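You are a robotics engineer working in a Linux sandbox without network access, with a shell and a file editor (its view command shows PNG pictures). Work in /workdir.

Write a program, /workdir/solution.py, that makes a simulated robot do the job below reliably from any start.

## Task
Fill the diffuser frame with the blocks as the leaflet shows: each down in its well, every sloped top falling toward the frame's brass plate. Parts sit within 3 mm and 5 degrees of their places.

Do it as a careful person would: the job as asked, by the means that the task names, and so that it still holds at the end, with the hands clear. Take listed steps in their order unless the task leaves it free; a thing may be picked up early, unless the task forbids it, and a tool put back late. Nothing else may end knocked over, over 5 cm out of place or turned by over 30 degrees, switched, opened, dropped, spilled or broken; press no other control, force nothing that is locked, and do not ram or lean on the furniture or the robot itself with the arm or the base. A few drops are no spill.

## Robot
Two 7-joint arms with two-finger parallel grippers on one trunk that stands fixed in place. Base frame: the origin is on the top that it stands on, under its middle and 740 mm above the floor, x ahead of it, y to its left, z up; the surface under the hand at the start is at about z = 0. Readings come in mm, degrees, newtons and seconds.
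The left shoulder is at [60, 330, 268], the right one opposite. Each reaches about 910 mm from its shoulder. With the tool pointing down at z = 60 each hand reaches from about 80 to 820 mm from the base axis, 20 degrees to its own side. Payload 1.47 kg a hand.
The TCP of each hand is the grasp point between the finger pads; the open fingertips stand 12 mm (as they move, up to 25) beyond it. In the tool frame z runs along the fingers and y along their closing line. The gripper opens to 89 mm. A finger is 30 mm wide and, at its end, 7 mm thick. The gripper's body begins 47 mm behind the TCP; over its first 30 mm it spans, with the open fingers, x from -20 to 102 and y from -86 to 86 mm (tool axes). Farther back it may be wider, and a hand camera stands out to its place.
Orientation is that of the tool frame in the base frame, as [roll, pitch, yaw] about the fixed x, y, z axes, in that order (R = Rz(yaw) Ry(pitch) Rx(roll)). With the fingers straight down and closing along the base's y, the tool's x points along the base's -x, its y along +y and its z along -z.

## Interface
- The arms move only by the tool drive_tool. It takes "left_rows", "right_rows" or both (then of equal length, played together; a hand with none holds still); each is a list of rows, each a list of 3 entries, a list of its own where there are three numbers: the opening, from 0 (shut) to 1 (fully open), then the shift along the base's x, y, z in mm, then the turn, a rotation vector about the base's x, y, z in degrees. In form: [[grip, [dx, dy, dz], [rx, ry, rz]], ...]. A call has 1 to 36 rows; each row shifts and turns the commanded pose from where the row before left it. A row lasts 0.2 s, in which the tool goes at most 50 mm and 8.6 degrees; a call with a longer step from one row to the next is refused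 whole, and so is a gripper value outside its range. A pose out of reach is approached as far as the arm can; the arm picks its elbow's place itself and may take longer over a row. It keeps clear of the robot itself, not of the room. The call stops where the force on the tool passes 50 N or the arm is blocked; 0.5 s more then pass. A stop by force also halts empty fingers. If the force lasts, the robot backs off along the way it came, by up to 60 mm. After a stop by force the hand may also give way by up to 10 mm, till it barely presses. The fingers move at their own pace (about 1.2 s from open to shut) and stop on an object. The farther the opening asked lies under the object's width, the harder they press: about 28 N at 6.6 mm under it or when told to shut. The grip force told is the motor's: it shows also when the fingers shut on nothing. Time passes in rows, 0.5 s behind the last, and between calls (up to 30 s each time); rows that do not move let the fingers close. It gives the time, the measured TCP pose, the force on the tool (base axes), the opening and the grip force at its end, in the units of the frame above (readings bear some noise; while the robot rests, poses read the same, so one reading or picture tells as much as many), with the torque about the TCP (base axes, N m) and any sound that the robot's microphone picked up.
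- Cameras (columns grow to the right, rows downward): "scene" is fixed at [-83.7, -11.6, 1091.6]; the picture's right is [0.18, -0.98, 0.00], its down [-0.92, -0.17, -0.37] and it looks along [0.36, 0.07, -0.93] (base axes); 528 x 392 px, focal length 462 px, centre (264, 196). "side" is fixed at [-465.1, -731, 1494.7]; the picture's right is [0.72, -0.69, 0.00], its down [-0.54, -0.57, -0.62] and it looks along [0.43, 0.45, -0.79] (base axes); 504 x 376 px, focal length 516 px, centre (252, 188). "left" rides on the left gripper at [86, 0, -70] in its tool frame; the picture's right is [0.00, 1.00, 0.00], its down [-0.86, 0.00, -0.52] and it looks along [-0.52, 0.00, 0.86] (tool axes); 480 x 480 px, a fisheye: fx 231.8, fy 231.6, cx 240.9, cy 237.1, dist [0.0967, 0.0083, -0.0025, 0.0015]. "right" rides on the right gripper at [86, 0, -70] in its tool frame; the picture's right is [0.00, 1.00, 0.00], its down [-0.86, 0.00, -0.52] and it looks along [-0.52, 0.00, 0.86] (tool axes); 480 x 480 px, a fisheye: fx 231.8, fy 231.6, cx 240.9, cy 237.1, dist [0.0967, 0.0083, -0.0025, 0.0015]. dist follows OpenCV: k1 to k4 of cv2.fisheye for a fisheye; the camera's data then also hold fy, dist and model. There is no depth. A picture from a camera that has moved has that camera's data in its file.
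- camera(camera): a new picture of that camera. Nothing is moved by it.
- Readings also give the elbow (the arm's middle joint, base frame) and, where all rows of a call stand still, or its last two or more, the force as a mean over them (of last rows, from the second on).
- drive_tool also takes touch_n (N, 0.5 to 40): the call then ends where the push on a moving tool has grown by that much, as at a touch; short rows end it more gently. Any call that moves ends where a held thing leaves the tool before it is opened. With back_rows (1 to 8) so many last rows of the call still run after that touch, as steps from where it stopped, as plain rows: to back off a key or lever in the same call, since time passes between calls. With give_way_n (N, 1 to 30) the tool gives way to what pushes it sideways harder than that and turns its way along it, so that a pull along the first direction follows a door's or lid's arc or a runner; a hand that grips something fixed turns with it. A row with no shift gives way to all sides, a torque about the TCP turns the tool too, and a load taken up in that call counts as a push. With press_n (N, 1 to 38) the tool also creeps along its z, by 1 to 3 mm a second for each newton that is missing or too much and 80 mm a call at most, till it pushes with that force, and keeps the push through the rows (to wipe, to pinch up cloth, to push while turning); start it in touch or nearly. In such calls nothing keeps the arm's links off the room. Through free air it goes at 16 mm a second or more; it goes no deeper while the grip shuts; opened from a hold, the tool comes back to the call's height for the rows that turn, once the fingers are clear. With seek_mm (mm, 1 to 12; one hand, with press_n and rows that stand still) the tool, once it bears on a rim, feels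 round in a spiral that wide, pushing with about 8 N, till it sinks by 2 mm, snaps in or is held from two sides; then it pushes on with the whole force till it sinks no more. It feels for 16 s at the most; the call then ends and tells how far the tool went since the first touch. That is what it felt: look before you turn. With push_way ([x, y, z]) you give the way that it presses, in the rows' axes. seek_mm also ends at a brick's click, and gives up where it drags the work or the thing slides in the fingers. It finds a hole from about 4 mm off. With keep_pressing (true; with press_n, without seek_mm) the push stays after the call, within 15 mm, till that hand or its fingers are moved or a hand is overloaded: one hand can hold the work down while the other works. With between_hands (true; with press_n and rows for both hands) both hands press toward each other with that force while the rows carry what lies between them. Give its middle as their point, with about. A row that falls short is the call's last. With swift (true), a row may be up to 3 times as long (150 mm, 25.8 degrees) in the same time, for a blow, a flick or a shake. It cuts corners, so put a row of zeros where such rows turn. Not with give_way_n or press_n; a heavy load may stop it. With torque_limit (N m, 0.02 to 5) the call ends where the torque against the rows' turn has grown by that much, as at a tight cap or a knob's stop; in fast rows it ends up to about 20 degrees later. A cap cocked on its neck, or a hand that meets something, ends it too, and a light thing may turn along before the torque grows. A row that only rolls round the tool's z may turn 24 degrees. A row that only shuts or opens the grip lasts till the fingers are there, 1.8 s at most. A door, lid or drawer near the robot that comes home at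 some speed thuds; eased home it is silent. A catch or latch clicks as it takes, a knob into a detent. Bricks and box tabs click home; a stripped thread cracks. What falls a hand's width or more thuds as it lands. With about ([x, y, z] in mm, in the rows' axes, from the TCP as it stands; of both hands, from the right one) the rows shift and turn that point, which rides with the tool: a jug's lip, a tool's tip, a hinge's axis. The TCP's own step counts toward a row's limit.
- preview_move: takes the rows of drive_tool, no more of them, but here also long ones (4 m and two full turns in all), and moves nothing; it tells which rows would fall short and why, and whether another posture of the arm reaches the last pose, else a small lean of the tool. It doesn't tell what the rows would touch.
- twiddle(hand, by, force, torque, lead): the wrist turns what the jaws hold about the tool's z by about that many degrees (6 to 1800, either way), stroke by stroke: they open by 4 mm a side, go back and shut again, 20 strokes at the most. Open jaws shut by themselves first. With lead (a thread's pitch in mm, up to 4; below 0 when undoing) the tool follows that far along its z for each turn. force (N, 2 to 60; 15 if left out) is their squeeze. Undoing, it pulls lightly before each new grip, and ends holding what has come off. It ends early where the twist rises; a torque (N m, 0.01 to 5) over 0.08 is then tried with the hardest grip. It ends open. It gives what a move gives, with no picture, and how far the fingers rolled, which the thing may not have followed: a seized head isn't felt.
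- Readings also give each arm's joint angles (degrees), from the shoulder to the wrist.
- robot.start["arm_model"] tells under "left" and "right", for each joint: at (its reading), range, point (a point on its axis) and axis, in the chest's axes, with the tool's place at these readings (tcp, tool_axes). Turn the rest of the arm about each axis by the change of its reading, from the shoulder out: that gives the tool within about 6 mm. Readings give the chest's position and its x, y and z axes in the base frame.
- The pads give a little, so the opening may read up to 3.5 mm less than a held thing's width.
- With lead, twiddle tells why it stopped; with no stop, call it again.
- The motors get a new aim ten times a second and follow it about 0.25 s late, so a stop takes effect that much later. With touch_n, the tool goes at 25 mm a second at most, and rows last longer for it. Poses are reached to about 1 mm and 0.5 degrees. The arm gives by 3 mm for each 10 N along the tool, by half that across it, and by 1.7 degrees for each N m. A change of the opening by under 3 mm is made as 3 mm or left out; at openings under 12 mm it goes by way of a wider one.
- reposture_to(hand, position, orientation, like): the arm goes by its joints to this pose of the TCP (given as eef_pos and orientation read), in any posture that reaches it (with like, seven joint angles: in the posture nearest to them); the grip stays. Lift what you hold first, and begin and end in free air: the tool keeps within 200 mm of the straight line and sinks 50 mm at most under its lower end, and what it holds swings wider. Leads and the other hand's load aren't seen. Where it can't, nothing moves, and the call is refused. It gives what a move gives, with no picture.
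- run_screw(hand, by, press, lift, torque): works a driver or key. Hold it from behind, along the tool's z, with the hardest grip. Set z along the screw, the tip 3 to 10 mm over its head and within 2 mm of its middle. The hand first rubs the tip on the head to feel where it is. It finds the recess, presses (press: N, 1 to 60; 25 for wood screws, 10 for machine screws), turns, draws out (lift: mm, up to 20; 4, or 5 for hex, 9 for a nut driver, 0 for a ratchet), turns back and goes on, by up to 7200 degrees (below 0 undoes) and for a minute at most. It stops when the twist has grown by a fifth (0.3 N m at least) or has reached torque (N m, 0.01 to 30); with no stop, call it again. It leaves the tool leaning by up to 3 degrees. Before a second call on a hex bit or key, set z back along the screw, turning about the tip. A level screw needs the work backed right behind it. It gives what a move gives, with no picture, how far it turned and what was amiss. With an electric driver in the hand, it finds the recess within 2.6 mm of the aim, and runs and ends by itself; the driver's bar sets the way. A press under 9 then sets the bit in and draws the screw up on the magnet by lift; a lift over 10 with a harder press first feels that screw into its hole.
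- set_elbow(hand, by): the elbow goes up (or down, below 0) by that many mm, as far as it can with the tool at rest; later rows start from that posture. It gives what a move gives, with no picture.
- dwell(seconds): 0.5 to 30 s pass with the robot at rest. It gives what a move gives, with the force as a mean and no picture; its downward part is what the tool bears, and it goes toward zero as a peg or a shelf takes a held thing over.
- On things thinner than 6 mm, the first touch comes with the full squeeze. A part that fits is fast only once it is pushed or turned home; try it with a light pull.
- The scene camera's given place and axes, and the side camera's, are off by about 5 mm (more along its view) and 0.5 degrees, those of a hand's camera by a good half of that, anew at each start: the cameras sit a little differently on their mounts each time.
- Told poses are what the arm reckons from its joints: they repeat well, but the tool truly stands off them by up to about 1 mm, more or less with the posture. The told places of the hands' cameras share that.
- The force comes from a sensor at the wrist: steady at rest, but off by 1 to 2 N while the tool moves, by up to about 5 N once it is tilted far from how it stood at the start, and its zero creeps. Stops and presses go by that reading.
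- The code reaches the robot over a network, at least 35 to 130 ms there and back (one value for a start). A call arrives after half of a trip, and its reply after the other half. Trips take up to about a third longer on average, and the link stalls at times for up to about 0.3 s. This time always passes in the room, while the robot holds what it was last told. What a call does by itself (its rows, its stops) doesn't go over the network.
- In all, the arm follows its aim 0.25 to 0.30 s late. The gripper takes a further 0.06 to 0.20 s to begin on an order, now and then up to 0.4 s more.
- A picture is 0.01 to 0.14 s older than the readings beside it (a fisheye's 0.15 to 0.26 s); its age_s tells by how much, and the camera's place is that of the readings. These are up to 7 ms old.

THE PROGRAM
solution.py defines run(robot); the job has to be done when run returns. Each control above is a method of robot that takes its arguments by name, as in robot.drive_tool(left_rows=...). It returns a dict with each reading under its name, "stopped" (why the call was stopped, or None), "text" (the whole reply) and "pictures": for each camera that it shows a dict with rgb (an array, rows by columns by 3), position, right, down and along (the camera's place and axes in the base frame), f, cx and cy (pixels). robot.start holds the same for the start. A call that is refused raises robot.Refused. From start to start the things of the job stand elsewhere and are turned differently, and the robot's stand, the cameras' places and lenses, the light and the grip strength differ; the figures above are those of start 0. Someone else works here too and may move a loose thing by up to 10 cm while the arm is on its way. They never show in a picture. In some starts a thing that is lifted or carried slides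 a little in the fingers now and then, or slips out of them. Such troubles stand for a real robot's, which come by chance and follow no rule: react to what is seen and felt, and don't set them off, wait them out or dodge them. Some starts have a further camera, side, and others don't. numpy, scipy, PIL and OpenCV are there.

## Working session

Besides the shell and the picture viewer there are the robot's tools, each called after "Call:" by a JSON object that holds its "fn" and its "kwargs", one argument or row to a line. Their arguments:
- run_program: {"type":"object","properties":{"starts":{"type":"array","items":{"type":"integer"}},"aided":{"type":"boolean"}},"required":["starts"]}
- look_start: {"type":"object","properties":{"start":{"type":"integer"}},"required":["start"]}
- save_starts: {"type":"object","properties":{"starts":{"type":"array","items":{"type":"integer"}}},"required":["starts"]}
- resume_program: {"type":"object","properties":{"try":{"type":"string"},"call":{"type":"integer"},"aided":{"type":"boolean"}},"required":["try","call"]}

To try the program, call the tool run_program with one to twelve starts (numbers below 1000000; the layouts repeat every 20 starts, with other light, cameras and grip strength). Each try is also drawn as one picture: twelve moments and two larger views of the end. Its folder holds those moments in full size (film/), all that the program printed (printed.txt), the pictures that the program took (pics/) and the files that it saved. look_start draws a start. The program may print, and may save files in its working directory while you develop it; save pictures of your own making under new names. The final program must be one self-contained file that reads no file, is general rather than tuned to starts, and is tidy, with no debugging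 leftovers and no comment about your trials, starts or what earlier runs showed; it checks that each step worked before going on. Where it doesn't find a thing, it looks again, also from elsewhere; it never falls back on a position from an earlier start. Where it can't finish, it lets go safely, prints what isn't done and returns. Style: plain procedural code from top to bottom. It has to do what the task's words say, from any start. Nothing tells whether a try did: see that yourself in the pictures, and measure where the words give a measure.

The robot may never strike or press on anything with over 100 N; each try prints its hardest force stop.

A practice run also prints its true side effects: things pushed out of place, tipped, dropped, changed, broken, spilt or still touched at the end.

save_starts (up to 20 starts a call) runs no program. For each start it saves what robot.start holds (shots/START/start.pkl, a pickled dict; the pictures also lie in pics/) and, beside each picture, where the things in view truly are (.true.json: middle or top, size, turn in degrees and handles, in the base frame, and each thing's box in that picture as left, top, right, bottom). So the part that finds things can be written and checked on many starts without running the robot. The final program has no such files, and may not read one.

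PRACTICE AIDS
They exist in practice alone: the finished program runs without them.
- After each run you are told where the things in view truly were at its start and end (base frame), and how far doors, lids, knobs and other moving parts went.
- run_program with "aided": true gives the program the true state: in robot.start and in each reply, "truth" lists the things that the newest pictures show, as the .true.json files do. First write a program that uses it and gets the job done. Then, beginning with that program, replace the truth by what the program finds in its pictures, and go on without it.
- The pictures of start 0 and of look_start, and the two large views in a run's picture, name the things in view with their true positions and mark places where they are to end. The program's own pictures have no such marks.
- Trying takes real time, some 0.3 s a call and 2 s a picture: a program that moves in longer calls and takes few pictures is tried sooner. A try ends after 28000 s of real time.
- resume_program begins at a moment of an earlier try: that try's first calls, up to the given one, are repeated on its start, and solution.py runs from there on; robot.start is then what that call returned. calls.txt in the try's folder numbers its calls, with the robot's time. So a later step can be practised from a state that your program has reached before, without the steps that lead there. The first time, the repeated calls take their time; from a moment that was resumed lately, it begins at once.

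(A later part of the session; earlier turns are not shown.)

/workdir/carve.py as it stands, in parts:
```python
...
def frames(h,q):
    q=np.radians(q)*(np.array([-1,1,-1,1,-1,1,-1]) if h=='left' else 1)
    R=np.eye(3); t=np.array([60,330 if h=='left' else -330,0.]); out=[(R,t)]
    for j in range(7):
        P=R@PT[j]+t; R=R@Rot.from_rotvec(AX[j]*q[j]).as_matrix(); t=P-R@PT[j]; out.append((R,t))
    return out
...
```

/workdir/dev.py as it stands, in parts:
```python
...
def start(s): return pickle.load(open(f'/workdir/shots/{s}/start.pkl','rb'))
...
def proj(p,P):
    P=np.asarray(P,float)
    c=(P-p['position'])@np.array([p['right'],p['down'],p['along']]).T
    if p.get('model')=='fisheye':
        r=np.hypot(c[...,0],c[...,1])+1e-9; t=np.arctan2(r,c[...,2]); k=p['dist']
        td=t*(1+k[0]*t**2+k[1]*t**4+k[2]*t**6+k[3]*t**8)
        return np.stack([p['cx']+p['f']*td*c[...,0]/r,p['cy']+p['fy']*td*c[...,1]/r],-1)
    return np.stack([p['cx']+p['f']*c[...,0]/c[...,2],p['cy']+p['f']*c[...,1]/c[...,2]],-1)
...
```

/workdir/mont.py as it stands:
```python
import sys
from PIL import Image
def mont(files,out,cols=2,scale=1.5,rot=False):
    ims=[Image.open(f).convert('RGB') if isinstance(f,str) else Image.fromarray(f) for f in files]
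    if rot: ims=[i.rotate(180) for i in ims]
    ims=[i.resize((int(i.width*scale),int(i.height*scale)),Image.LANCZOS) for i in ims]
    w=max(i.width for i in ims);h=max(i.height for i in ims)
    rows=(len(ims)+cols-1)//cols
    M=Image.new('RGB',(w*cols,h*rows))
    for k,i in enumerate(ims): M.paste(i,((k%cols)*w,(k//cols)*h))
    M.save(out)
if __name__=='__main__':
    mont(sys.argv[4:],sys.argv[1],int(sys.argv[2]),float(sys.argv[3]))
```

View /workdir/pics/a.png

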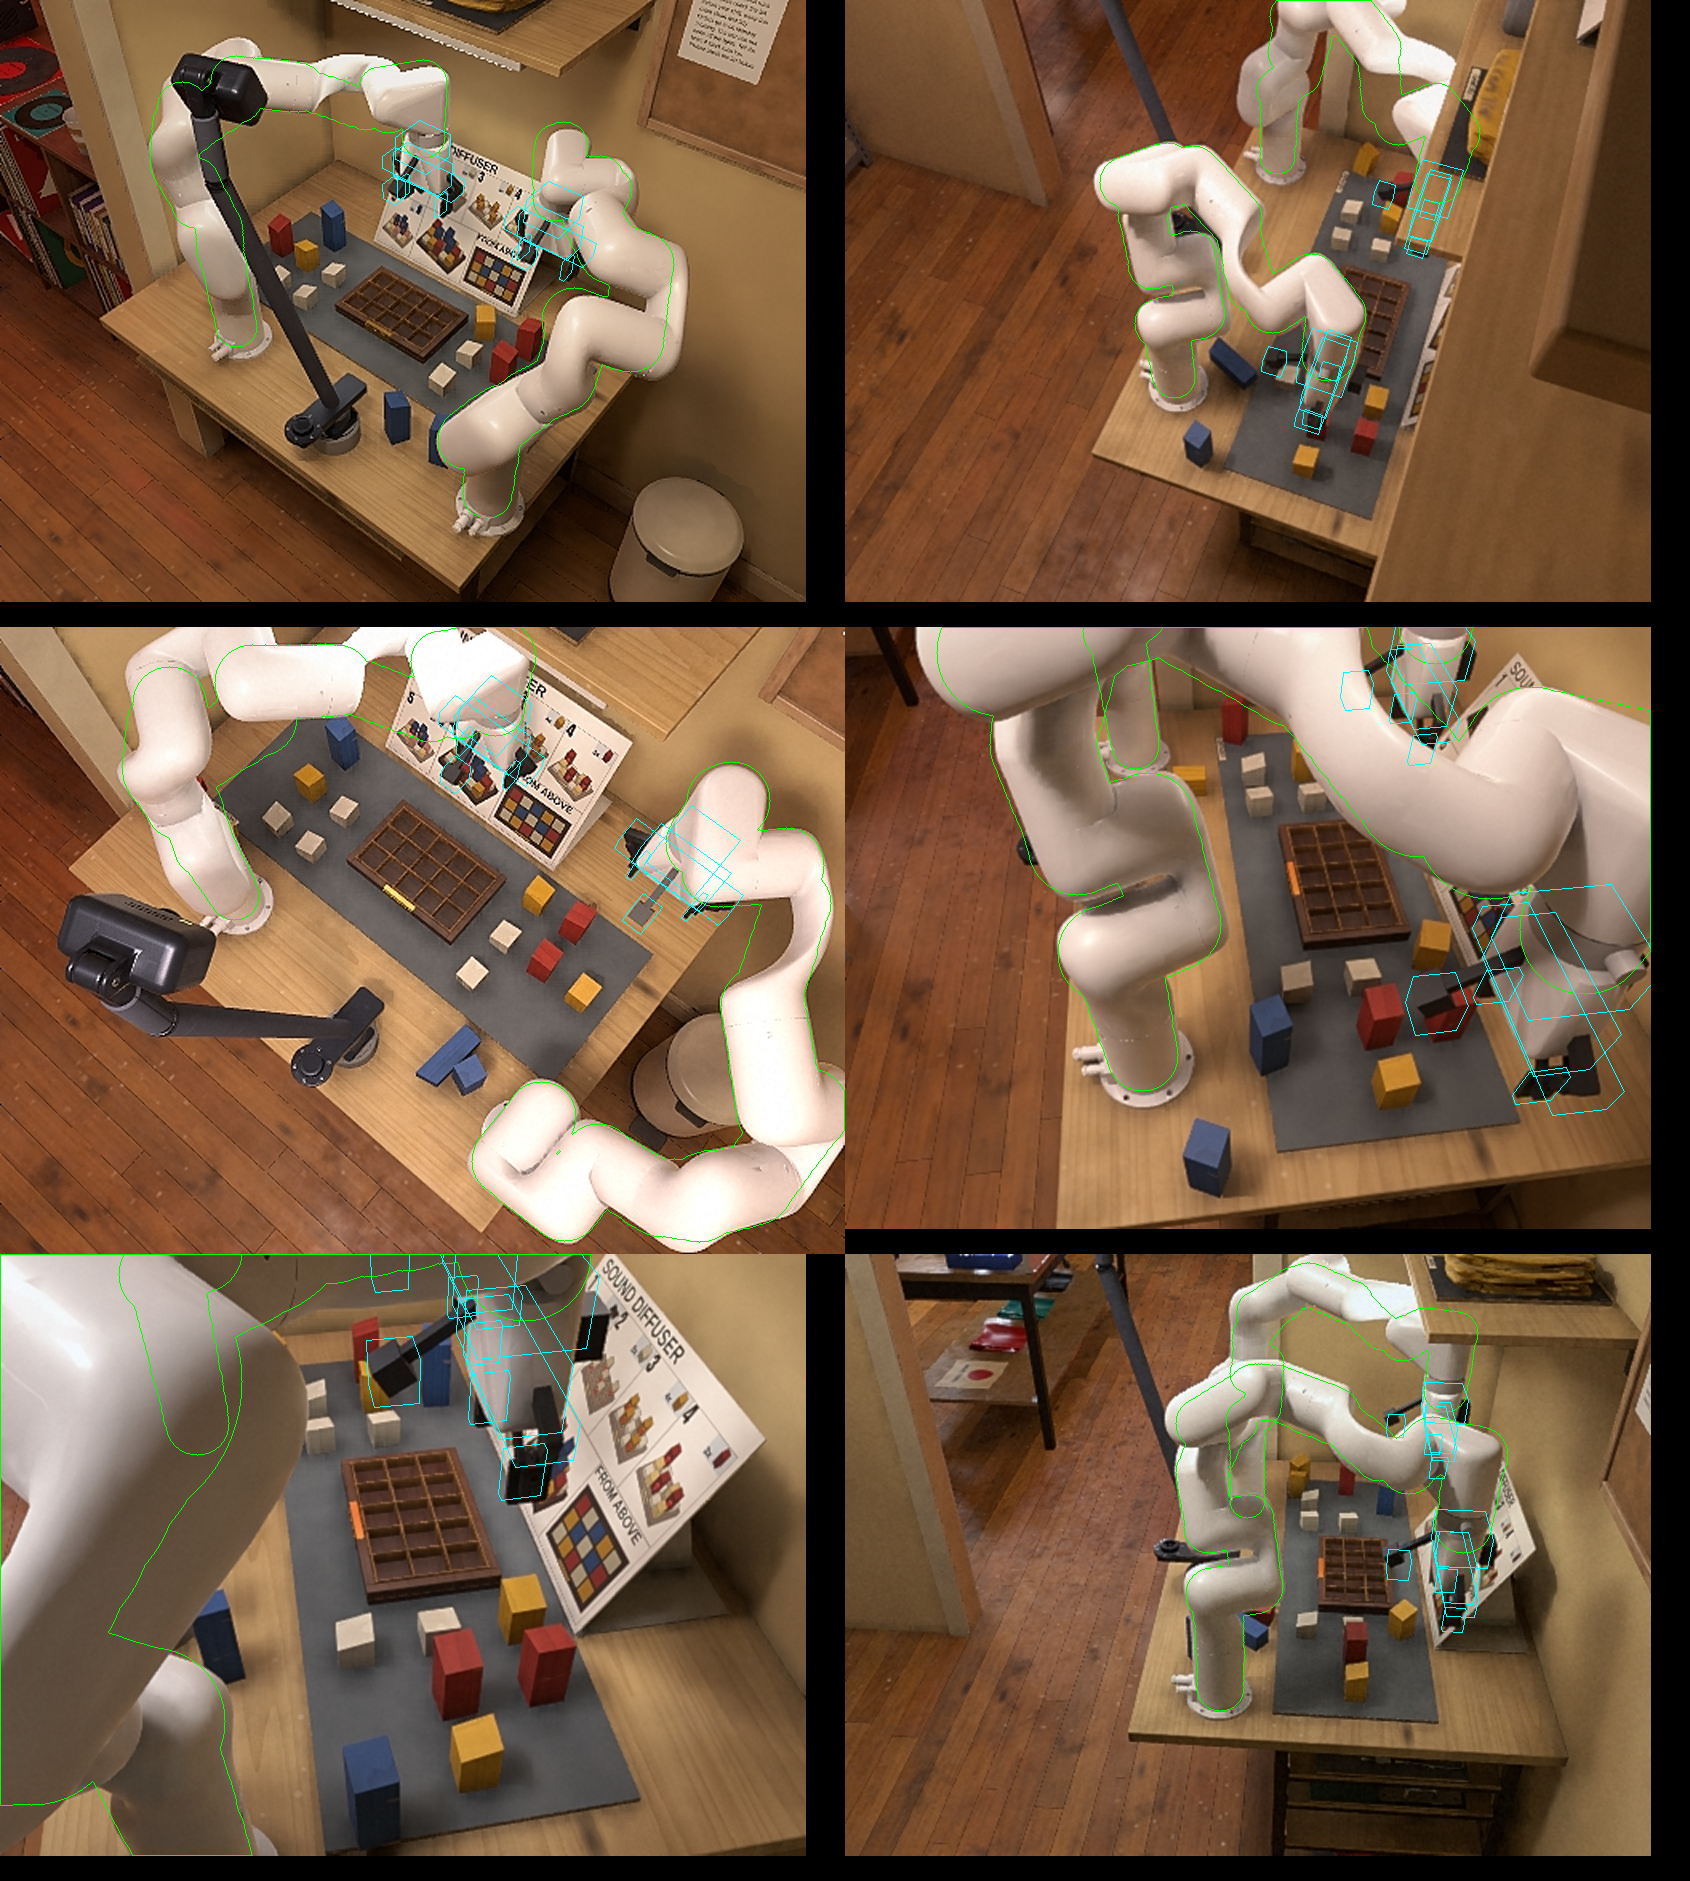

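```bash
cd /workdir; python3 - <<'E'
s=open('carve.py').read()
s=s.replace("""    q=np.radians(q)*(np.array([-1,1,-1,1,-1,1,-1]) if h=='left' else 1)
    R=np.eye(3);""","""    q=np.radians(q)
    R=np.diag([1.,-1 if h=='left' else 1,1]);""")
open('carve.py','w').write(s)
E
python3 carve.py; python3 -c "
from PIL import Image
i=Image.open('pics/a.png'); i.crop((0,0,1300,1500)).resize((975,1125)).save('pics/a.png')"
```

```text
(no output)
```

View /workdir/pics/a.png

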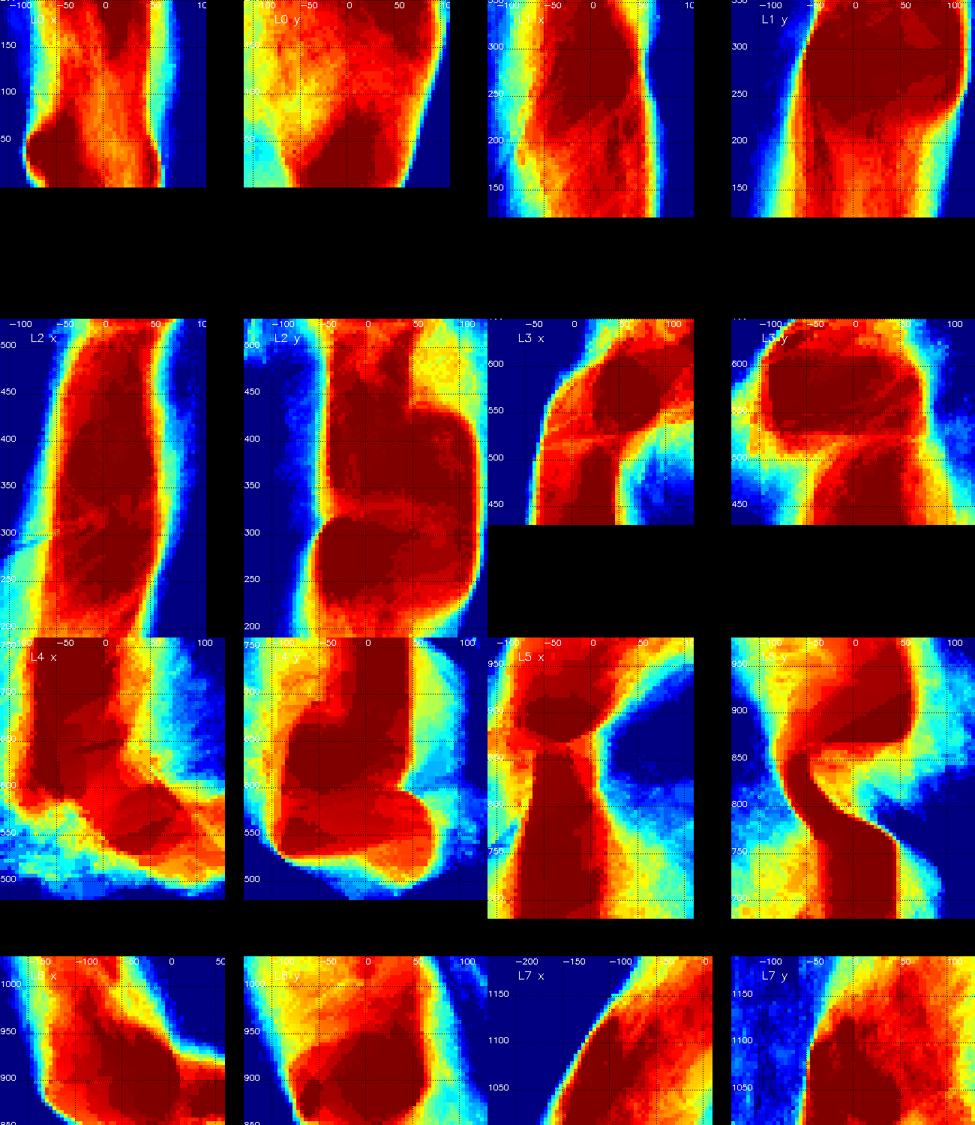

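```bash
cd /workdir; cat > lib0.py <<'E'
import numpy as np, pickle, time
from scipy.spatial.transform import Rotation as Rot
np.set_printoptions(precision=1,suppress=True,linewidth=170)
PT=np.array([[0,0,268],[0,0,268],[0,0,561],[52.5,0,561],[-25,0,903.5],[-25,0,903.5],[-101,0,1000.5]])
LO=np.radians([-175,-116,-175,-3,-175,-95,-175]);HI=np.radians([175,118,175,181,175,178,175])
def fk(h,q):
    q=np.atleast_2d(q); n=len(q); m=-1. if h=='left' else 1.
    R=np.tile(np.eye(3),(n,1,1)); t=np.tile([60,-330*m,0.],(n,1)); P=[];X=[]
    for j in range(7):
        c,s=np.cos(q[:,j]),np.sin(q[:,j]); Rj=np.tile(np.eye(3),(n,1,1))
        if j%2==0: Rj[:,0,0]=Rj[:,1,1]=c; Rj[:,1,0]=s*m; Rj[:,0,1]=-s*m; X.append(R[:,:,2]*m)
        else: Rj[:,0,0]=Rj[:,2,2]=c; Rj[:,0,2]=s; Rj[:,2,0]=-s; X.append(R[:,:,1])
        P.append(R@PT[j]+t); R=R@Rj; t=P[-1]-R@PT[j]
    return np.stack(P,1),np.stack(X,1),R@np.array([-101,0,1150.4])+t,R@np.diag([-1.,-1,1])
def ik(h,p,R,q,it=40):
    q=np.atleast_2d(q).copy()
    for _ in range(it):
        P,X,pp,RR=fk(h,q)
        e=np.concatenate([(p-pp)/300,Rot.from_matrix(R@RR.transpose(0,2,1)).as_rotvec()],1)
        J=np.concatenate([np.cross(X,pp[:,None]-P)/300,X],2).transpose(0,2,1)
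        dq=(J.transpose(0,2,1)@np.linalg.solve(J@J.transpose(0,2,1)+1e-3*np.eye(6),e[...,None]))[...,0]
        dq/=np.maximum(1,np.abs(dq).max(1,keepdims=True)/0.4)
        q=np.clip(q+dq,LO+.02,HI-.02)
    return q,np.linalg.norm(e,axis=1)*300
S={}
def upd(r): S.update({k:v for k,v in r.items() if k!='pictures'}); return r
def pose(h): return np.array(S[h+'_eef_pos']), Rot.from_euler('xyz',S[h+'_orientation'],degrees=True)
def Q(h): return np.radians(S[h+'_joint angles'])
def rows_to(h,p,R,g=1.0,step=40):
    p0,R0=pose(h)
    d=np.array(p,float)-p0; rv=(R*R0.inv()).as_rotvec(degrees=True)
    n=int(max(1,np.ceil(np.linalg.norm(d)/step),np.ceil(np.linalg.norm(rv)/8)))
    return [[g,list(d/n),list(rv/n)]]*n
def predict(h,p,R):
    p0,R0=pose(h); q=Q(h); rv=(R*R0.inv()).as_rotvec()
    for u in np.linspace(0,1,30): q,e=ik(h,p0+(np.array(p)-p0)*u,(Rot.from_rotvec(rv*u)*R0).as_matrix(),q,4)
    return q[0]
def move(robot,h,p,R,g=1.0,step=40,**kw):
    qp=predict(h,p,R); t=S['t']
    r=upd(robot.drive_tool(**{h+'_rows':rows_to(h,p,R,g,step)},**kw)); pp,RR=pose(h)
    print('move',h,p,'dt %.1f'%(S['t']-t),'err',pp-p,(RR*R.inv()).as_rotvec(degrees=True),'q',np.degrees(Q(h)),'dpred',np.degrees(Q(h)-qp),r['stopped'],[l for l in r['text'].split('\n') if not l.startswith(('left_','right_','chest','t:','left joints','right joints'))])
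    return r
def down(yaw=0,pitch=0):
    return Rot.from_euler('z',yaw,degrees=True)*Rot.from_euler('y',pitch,degrees=True)*Rot.from_euler('xyz',[180,0,180],degrees=True)
def repost(robot,h,q):
    _,_,p,R=fk(h,q); t=S['t']; t0=time.time()
    try: r=upd(robot.reposture_to(hand=h,position=list(p[0]),orientation=list(Rot.from_matrix(R[0]).as_euler('xyz',degrees=True)),like=list(np.degrees(q))))
    except robot.Refused as e: print('REFUSED',h,p[0],np.degrees(q),e); return False
    print('repost',h,p[0],'dt %.1f real %.1f'%(S['t']-t,time.time()-t0),'err',pose(h)[0]-p[0],'q',np.degrees(q),'dq',np.degrees(Q(h)-q),r['stopped'],[l for l in r['text'].split('\n') if not l.startswith(('left_','right_','chest','t:','left joints','right joints'))])
    return True
def planar(h,p,R):
    m=-1. if h=='left' else 1.
    w=np.array(p)-R.as_matrix()[:,2]*247
    a=np.arctan2(w[1]+330*m,w[0]-60)*m
    q,e=ik(h,np.array(p,float),R.as_matrix(),np.array([[a,0,0,2.2,0,0.9,k] for k in (-2,0,2)]),60)
    i=np.argmin(e+np.abs(q[:,[2,4]]).sum(1)); return q[i]
E
cat lib0.py > solution.py; cat >> solution.py <<'E'
def run(robot):
    upd(robot.start)
    repost(robot,'left',planar('left',[350,330,250],down(180)))
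    repost(robot,'right',planar('right',[350,-330,250],down(180)))
    h='right'
    move(robot,h,[350,-330,180],down(180))
    move(robot,h,[350,-330,250],down(180))
    move(robot,h,[350,-330,250],down(180))
    move(robot,h,[378,100,200],down(180))
    move(robot,h,[378,100,100],down(180))
    move(robot,h,[378,100,200],down(180))
    move(robot,h,[378,100,200],down(270))
    move(robot,h,[350,-330,250],down(180))
    move(robot,h,[250,-200,250],down(220))
    repost(robot,h,planar(h,[250,-200,250],down(220)))
    for yaw in [0,60,90,120]:
      for pitch in [0,-20,-45]:
        a=np.radians(yaw); u=np.array([np.cos(a),np.sin(a),0]); b=np.array([60,-330,0.])
        R=down(180+yaw,pitch)
        if not repost(robot,h,planar(h,b+u*(215 if pitch==0 else 190)+[0,0,210],R)): continue
        p0,_=pose(h)
        for z in [150,45]:
            rows=[[0.65,[0,0,z-p0[2]],[0,0,0]]]+[[0.65,list(-u*5),[0,0,0]]]*30
            print('  ',yaw,pitch,z,robot.preview_move(right_rows=rows)['text'][:600])
    robot.camera(camera='side')
E
```

```text
(no output)
```

Call:
{"fn": "run_program", "kwargs": {
  "starts": [0]
}}

```text
start 0: the program ran to its end; ended at 43 s after 47 calls; force stops 0; side effects: none; picture: runs/003_start0/film.png
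truly, at the start (base frame, mm): diffuser block middle [274.0, -93.0, 31.0], turned -94.0 degrees; diffuser block middle [369.0, 382.0, 44.0], turned 89.0 degrees; diffuser block middle [369.0, -178.0, 56.0], turned 6.0 degrees; diffuser block middle [369.0, 297.0, 31.0], turned -175.0 degrees; diffuser block middle [369.0, -263.0, 44.0], turned -90.0 degrees; diffuser block middle [464.0, -93.0, 44.0], turned 2.0 degrees; diffuser block middle [245.0, -308.0, 69.0], turned 31.0 degrees; diffuser block middle [274.0, 382.0, 31.0], turned -93.0 degrees; diffuser block middle [464.0, 382.0, 69.0], turned -6.0 degrees; diffuser block middle [464.0, -178.0, 56.0], turned -177.0 degrees; diffuser block middle [369.0, 467.0, 56.0], turned -94.0 degrees; diffuser block middle [274.0, 297.0, 31.0], turned -174.0 degrees; diffuser block middle [137.0, -149.0, 20.0], turned 174.0 degrees; diffuser block middle [249.0, 577.0, 20.0], turned 6.0 degrees; diffuser block middle [369.0, -93.0, 31.0], turned -180.0 degrees; diffuser frame middle [378.0, 102.0, 22.0], turned -90.0 degrees
truly, at the end (base frame, mm): diffuser block middle [274.0, -93.0, 31.0], turned -94.0 degrees; diffuser block middle [369.0, 382.0, 44.0], turned 89.0 degrees; diffuser block middle [369.0, -178.0, 56.0], turned 6.0 degrees; diffuser block middle [369.0, 297.0, 31.0], turned -175.0 degrees; diffuser block middle [369.0, -263.0, 44.0], turned -90.0 degrees; diffuser block middle [464.0, -93.0, 44.0], turned 2.0 degrees; diffuser block middle [245.0, -308.0, 69.0], turned 31.0 degrees; diffuser block middle [274.0, 382.0, 31.0], turned -93.0 degrees; diffuser block middle [464.0, 382.0, 69.0], turned -6.0 degrees; diffuser block middle [464.0, -178.0, 56.0], turned -177.0 degrees; diffuser block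 middle [369.0, 467.0, 56.0], turned -94.0 degrees; diffuser block middle [274.0, 297.0, 31.0], turned -174.0 degrees; diffuser block middle [137.0, -149.0, 20.0], turned 174.0 degrees; diffuser block middle [249.0, 577.0, 20.0], turned 6.0 degrees; diffuser block middle [369.0, -93.0, 31.0], turned -180.0 degrees; diffuser frame middle [378.0, 102.0, 22.0], turned -90.0 degrees
dq [-2.9 -0.2  2.4 -0.   1.1  0.1 -1.4] None []
   90 -20 150 right hand would fall short: row 22, 23, 24, 25, 26, 27, 28, 29, 30, 31 (row 22: the arm would meet the robot's body; short by 5.0 mm and 0.0 degrees; no clear posture reaches the last pose from here)
   90 -20 45 right hand would fall short: row 22, 23, 24, 25, 26, 27, 28, 29, 30, 31 (row 22: the arm would meet the robot's body; short by 5.0 mm and 0.0 degrees; no clear posture reaches the last pose from here)
repost right [  60. -140.  210.] dt 1.5 real 0.5 err [-0.2  0.4  0.1] q [ 90.  -13.4   0.  137.3  -0.  101.1   0. ] dq [-4.1  0.2  3.8 -0.2  0.5  0.1 -0.9] None []
   90 -45 150 right hand would fall short: row 25, 26, 27, 28, 29, 30, 31 (row 25: the arm would meet the robot's body; short by 4.0 mm and 0.0 degrees; no clear posture reaches the last pose from here)
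   90 -45 45 right hand would fall short: row 1, 2, 3, 4, 5, 6, 7, 8, 9, 10, 11, 12, 13, 14, 15, 16, 17, 18, 19, 20, 23, 24, 25, 26, 27, 28, 29, 30, 31 (row 1: the arm would meet the robot's body; short by 26.0 mm and 0.0 degrees; no clear posture reaches the last pose from here)
repost right [ -47.5 -143.8  210. ] dt 1.8 real 0.6 err [ 0.  -0.3 -0.2] q [120.  -55.5  -0.  161.5  -0.   73.9  -0. ] dq [-2.5 -0.2  2.2  0.2  1.8 -0.1 -1.9] None []
   120 0 150 right hand would fall short: row 20, 21, 22, 23, 24, 25, 26, 27, 28, 29, 30, 31 (row 20: the arm would meet the robot's body; short by 5.0 mm and 0.0 degrees; no clear posture reaches the last pose from here)
   120 0 45 right hand would fall short: row 8, 9, 10, 11, 12, 13, 14, 15, 16, 17, 18, 19, 20, 21, 22, 23, 24, 25, 26, 27, 28, 29, 30, 31 (row 8: the arm would meet the robot's body; short by 5.0 mm and 0.0 degrees; no clear posture reaches the last pose from here)
repost right [ -35.  -165.5  210. ] dt 1.3 real 0.4 err [-0.1  0.1  0.5] q [120.  -38.8  -0.  151.6  -0.   87.2   0. ] dq [-0.   0.2  0.1 -0.2 -0.1  0.2  0.1] None []
   120 -20 150 right hand would fall short: row 22, 23, 24, 25, 26, 27, 28, 29, 30, 31 (row 22: the arm would meet the robot's body; short by 5.0 mm and 0.0 degrees; no clear posture reaches the last pose from here)
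   120 -20 45 right hand would fall short: row 21, 22, 23, 24, 25, 26, 27, 28, 29, 30, 31 (row 21: the arm would meet the robot's body; short by 7.0 mm and 0.0 degrees; no clear posture reaches the last pose from here)
REFUSED right [ -35.  -165.5  210. ] [120.  -13.4  -0.  137.3  -0.  101.1   0. ] it found no way there; nothing moved
```

```bash
cd /workdir; sed -E 's/row ([0-9]+), [0-9, ]*\(/row \1.. (/; s/right hand would fall short: //' runs/003_start0/printed.txt | cut -c1-260
```

```text
repost left [350. 330. 250.] dt 3.6 real 1.3 err [ 0.2  0.2 -0.3] q [ -0.  -37.2   0.  145.9   0.   71.3  -0. ] dq [-0.6 -0.   0.4  0.   0.5 -0.1 -0.5] None []
repost right [ 350. -330.  250.] dt 3.8 real 1.3 err [ 0.2 -0.1  0.1] q [  0.  -37.2  -0.  145.9  -0.   71.3   0. ] dq [ 0.2 -0.  -0.2  0.  -0.1 -0.  -0. ] None []
move right [350, -330, 180] dt 1.1 err [-1.1 -0.1  0. ] [-0.   0.1  0.2] q [  0.2 -33.6  -0.3 155.4  -0.1  58.4  -0.1] dpred [ 0.  -0.1 -0.1  0.1  0.   0.2 -0.2] None []
move right [350, -330, 250] dt 1.0 err [ 1.   0.2 -0.1] [-0.  -0.2 -0.4] q [  0.1 -37.2  -0.1 145.9   0.   71.    0.5] dpred [-0.1 -0.   0.1  0.   0.1 -0.3  0.4] None []
move right [350, -330, 250] dt 1.0 err [-0.1 -0.2 -0.3] [-0.  -0.   0.1] q [  0.2 -37.2  -0.2 146.   -0.1  71.2  -0.1] dpred [ 0.  -0.  -0.   0.1  0.  -0.1 -0.2] None []
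move right [378, 100, 200] dt 2.9 err [0.9 1.4 0. ] [-0.3  0.1  0. ] q [ 21.3  17.1  36.2 103.6 -11.3  63.2  61.4] dpred [ 0.8  0.4 -0.6 -0.7 -0.2  0.5  0.1] None []
move right [378, 100, 100] dt 1.4 err [-0.8 -0.7  0.2] [ 0.2 -0.1  0.1] q [ 23.6  24.3  32.6 111.6 -17.2  48.6  65.2] dpred [ 0.3 -0.5 -0.4  0.5  0.4 -0.5 -0.4] None []
move right [378, 100, 200] dt 1.2 err [ 0.2 -1.2  0.3] [ 0.2 -0.2  0.1] q [ 21.7  16.   35.2 104.8 -10.3  62.1  60.6] dpred [ 0.2 -0.5 -0.5  0.5  0.4 -0.5 -0.4] None []
move right [378, 100, 200] dt 3.1 err [0.5 0.3 0.3] [-0.2  0.  -0.1] q [ 10.5  20.   48.9 103.7 -16.8  64.  -24.7] dpred [-0.7  0.6  1.1 -0.4 -0.9  0.5  0.7] None []
move right [350, -330, 250] dt 3.2 err [-0.7 -0.2  0.1] [ 0.1 -0.  -0.3] q [-22.5 -39.5  18.1 145.7  12.   72.8 -11.7] dpred [-0.2 -0.2  0.   0.1  0.1  0.1  0. ] None []
move right [250, -200, 250] dt 1.9 err [-0.1  0.1 -0.3] [-0.5 -0.2  0.3] q [  1.9 -57.   23.6 152.5  19.2  82.6 -27.6] dpred [ 0.2 -0.1  0.3  0.  -0.3 -0.1  0.1] None []
repost right [ 250. -200.  250.] dt 1.5 real 0.9 err [0.3 0.5 0.1] q [ 34.8 -51.6  -0.3 153.4  -0.3  78.2  -5.3] dq [-0.7  0.3  0.6 -0.1  0.5  0.  -0.6] None []
repost right [ 275. -330.  210.] dt 1.5 real 0.6 err [ 0.2 -0.7 -0.4] q [  0.  -55.5  -0.  161.5  -0.   73.9   0. ] dq [ 0.1  0.3 -0.3 -0.  -0.1 -0.  -0. ] None []
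   0 0 150 row 20.. (row 20: the arm would meet the robot's body; short by 7.0 mm and 0.0 degrees; no clear posture reaches the last pose from here)
   0 0 45 row 10.. (row 10: the arm would meet the robot's body; short by 4.0 mm and 0.0 degrees; no clear posture reaches the last pose from here)
repost right [ 250. -330.  210.] dt 1.3 real 0.5 err [ 0.4  0.3 -0.1] q [  0.  -38.8   0.  151.6  -0.   87.2   0. ] dq [ 0.2 -0.2 -0.2  0.1  0.  -0.2 -0. ] None []
   0 -20 150 row 22.. (row 22: the arm would meet the robot's body; short by 5.0 mm and 0.0 degrees; no clear posture reaches the last pose from here)
   0 -20 45 row 21.. (row 21: the arm would meet the robot's body; short by 8.0 mm and 0.0 degrees; no clear posture reaches the last pose from here)
repost right [ 250. -330.  210.] dt 1.5 real 0.5 err [ 0.1 -0.2  0.1] q [ -0.  -13.4   0.  137.3  -0.  101.1   0. ] dq [ 0.2  0.2 -0.3 -0.1  0.   0.1  0.1] None []
   0 -45 150 row 25.. (row 25: the arm would meet the robot's body; short by 8.0 mm and 0.0 degrees; no clear posture reaches the last pose from here)
   0 -45 45 row 23.. (row 23: the arm would meet the robot's body; short by 8.0 mm and 0.0 degrees; no clear posture reaches the last pose from here)
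repost right [ 167.5 -143.8  210. ] dt 2.1 real 1.0 err [-0.2  0.3  0.3] q [ 60.  -55.5   0.  161.5  -0.   73.9   0. ] dq [-1.4  0.2  1.2 -0.1  1.  -0.  -1. ] None []
   60 0 150 row 20.. (row 20: the arm would meet the robot's body; short by 6.0 mm and 0.0 degrees; no clear posture reaches the last pose from here)
   60 0 45 row 10.. (row 10: the arm would meet the robot's body; short by 4.0 mm and 0.0 degrees; no clear posture reaches the last pose from here)
repost right [ 155.  -165.5  210. ] dt 1.3 real 0.4 err [-0.1  0.4 -0.1] q [ 60.  -38.8  -0.  151.6   0.   87.2   0. ] dq [-2.  -0.1  1.6  0.1  0.9 -0.1 -1.1] None []
   60 -20 150 row 22.. (row 22: the arm would meet the robot's body; short by 5.0 mm and 0.0 degrees; no clear posture reaches the last pose from here)
   60 -20 45 row 22.. (row 22: the arm would meet the robot's body; short by 4.0 mm and 0.0 degrees; no clear posture reaches the last pose from here)
repost right [ 155.  -165.5  210. ] dt 1.5 real 0.5 err [ 0.4  0.6 -0.2] q [ 60.  -13.4   0.  137.3  -0.  101.1   0. ] dq [-2.8  0.2  2.5 -0.1  0.3 -0.1 -0.6] None []
   60 -45 150 row 25.. (row 25: the arm would meet the robot's body; short by 4.0 mm and 0.0 degrees; no clear posture reaches the last pose from here)
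   60 -45 45 row 22.. (row 22: the arm would meet the robot's body; short by 3.0 mm and 0.0 degrees; no clear posture reaches the last pose from here)
repost right [  60. -115.  210.] dt 1.7 real 0.6 err [-0.5 -0.1 -0.3] q [ 90.  -55.5  -0.  161.5  -0.   73.9   0. ] dq [-1.9 -0.2  1.8  0.2  1.3 -0.1 -1.3] None []
   90 0 150 row 20.. (row 20: the arm would meet the robot's body; short by 6.0 mm and 0.0 degrees; no clear posture reaches the last pose from here)
   90 0 45 row 10.. (row 10: joint 4 at its end (1 is at the shoulder); short by 5.0 mm and 0.0 degrees; no clear posture reaches the last pose from here)
repost right [  60. -140.  210.] dt 1.3 real 0.4 err [0.2 0.  0.5] q [ 90.  -38.8   0.  151.6  -0.   87.2   0. ] dq [-2.9 -0.2  2.4 -0.   1.1  0.1 -1.4] None []
   90 -20 150 row 22.. (row 22: the arm would meet the robot's body; short by 5.0 mm and 0.0 degrees; no clear posture reaches the last pose from here)
   90 -20 45 row 22.. (row 22: the arm would meet the robot's body; short by 5.0 mm and 0.0 degrees; no clear posture reaches the last pose from here)
repost right [  60. -140.  210.] dt 1.5 real 0.5 err [-0.2  0.4  0.1] q [ 90.  -13.4   0.  137.3  -0.  101.1   0. ] dq [-4.1  0.2  3.8 -0.2  0.5  0.1 -0.9] None []
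   90 -45 150 row 25.. (row 25: the arm would meet the robot's body; short by 4.0 mm and 0.0 degrees; no clear posture reaches the last pose from here)
   90 -45 45 row 1.. (row 1: the arm would meet the robot's body; short by 26.0 mm and 0.0 degrees; no clear posture reaches the last pose from here)
repost right [ -47.5 -143.8  210. ] dt 1.8 real 0.6 err [ 0.  -0.3 -0.2] q [120.  -55.5  -0.  161.5  -0.   73.9  -0. ] dq [-2.5 -0.2  2.2  0.2  1.8 -0.1 -1.9] None []
   120 0 150 row 20.. (row 20: the arm would meet the robot's body; short by 5.0 mm and 0.0 degrees; no clear posture reaches the last pose from here)
   120 0 45 row 8.. (row 8: the arm would meet the robot's body; short by 5.0 mm and 0.0 degrees; no clear posture reaches the last pose from here)
repost right [ -35.  -165.5  210. ] dt 1.3 real 0.4 err [-0.1  0.1  0.5] q [120.  -38.8  -0.  151.6  -0.   87.2   0. ] dq [-0.   0.2  0.1 -0.2 -0.1  0.2  0.1] None []
   120 -20 150 row 22.. (row 22: the arm would meet the robot's body; short by 5.0 mm and 0.0 degrees; no clear posture reaches the last pose from here)
   120 -20 45 row 21.. (row 21: the arm would meet the robot's body; short by 7.0 mm and 0.0 degrees; no clear posture reaches the last pose from here)
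REFUSED right [ -35.  -165.5  210. ] [120.  -13.4  -0.  137.3  -0.  101.1   0. ] it found no way there; nothing moved
```

```bash
cd /workdir; cat > room.py <<'E'
from dev import *; from mont import mont
FR={0:(378,102),1:(328,102),2:(378,52),3:(378,102),4:(328,102),5:(328,102),6:(378,-48),7:(328,102),8:(378,-48),9:(328,102),10:(328,102),11:(378,-48),12:(328,52),13:(328,102),14:(328,102),15:(328,102),16:(328,102),17:(378,102),18:(328,102),19:(378,52)}
def draw(s,c,sc=1.6):
    p=start(s)['pictures'][c]; im=cv2.resize(p['rgb'],None,fx=sc,fy=sc,interpolation=cv2.INTER_CUBIC); o=np.array([*FR[s],0])
    def line(a,b,col):
        P=np.linspace(a,b,60); ok=(P-p['position'])@p['along']>50
        uv=((proj(p,P[ok])+.5)*sc).astype(np.int32); cv2.polylines(im,[uv],False,col,1)
    def box(lo,hi,o,col):
        for ax in range(3):
            for i in (0,1):
                for j in (0,1):
                    a=np.array(lo,float);k=[m for m in range(3) if m!=ax]; a[k[0]]=(lo,hi)[i][k[0]];a[k[1]]=(lo,hi)[j][k[1]]; b=a.copy(); b[ax]=hi[ax]; line(a+o,b+o,col)
    box((-162,-425,0),(148,415,8),o,(0,255,0))
    box((-430,-480,-30),(360,535,0),o,(0,255,255))
    box((-270,535,0),(360,640,800),o,(255,0,255))
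    box((60,-230,680),(360,535,705),o,(255,255,0))
    box((-85,-25,60),(65,25,95),0,(255,0,0)); line((-10,0,95),(-190,0,800),(255,0,0))
    return im
mont([draw(s,'side') for s in [1,10,12,19,17,8]],'pics/a.png',2,1)
E
python3 room.py
```

```text
(no output)
```

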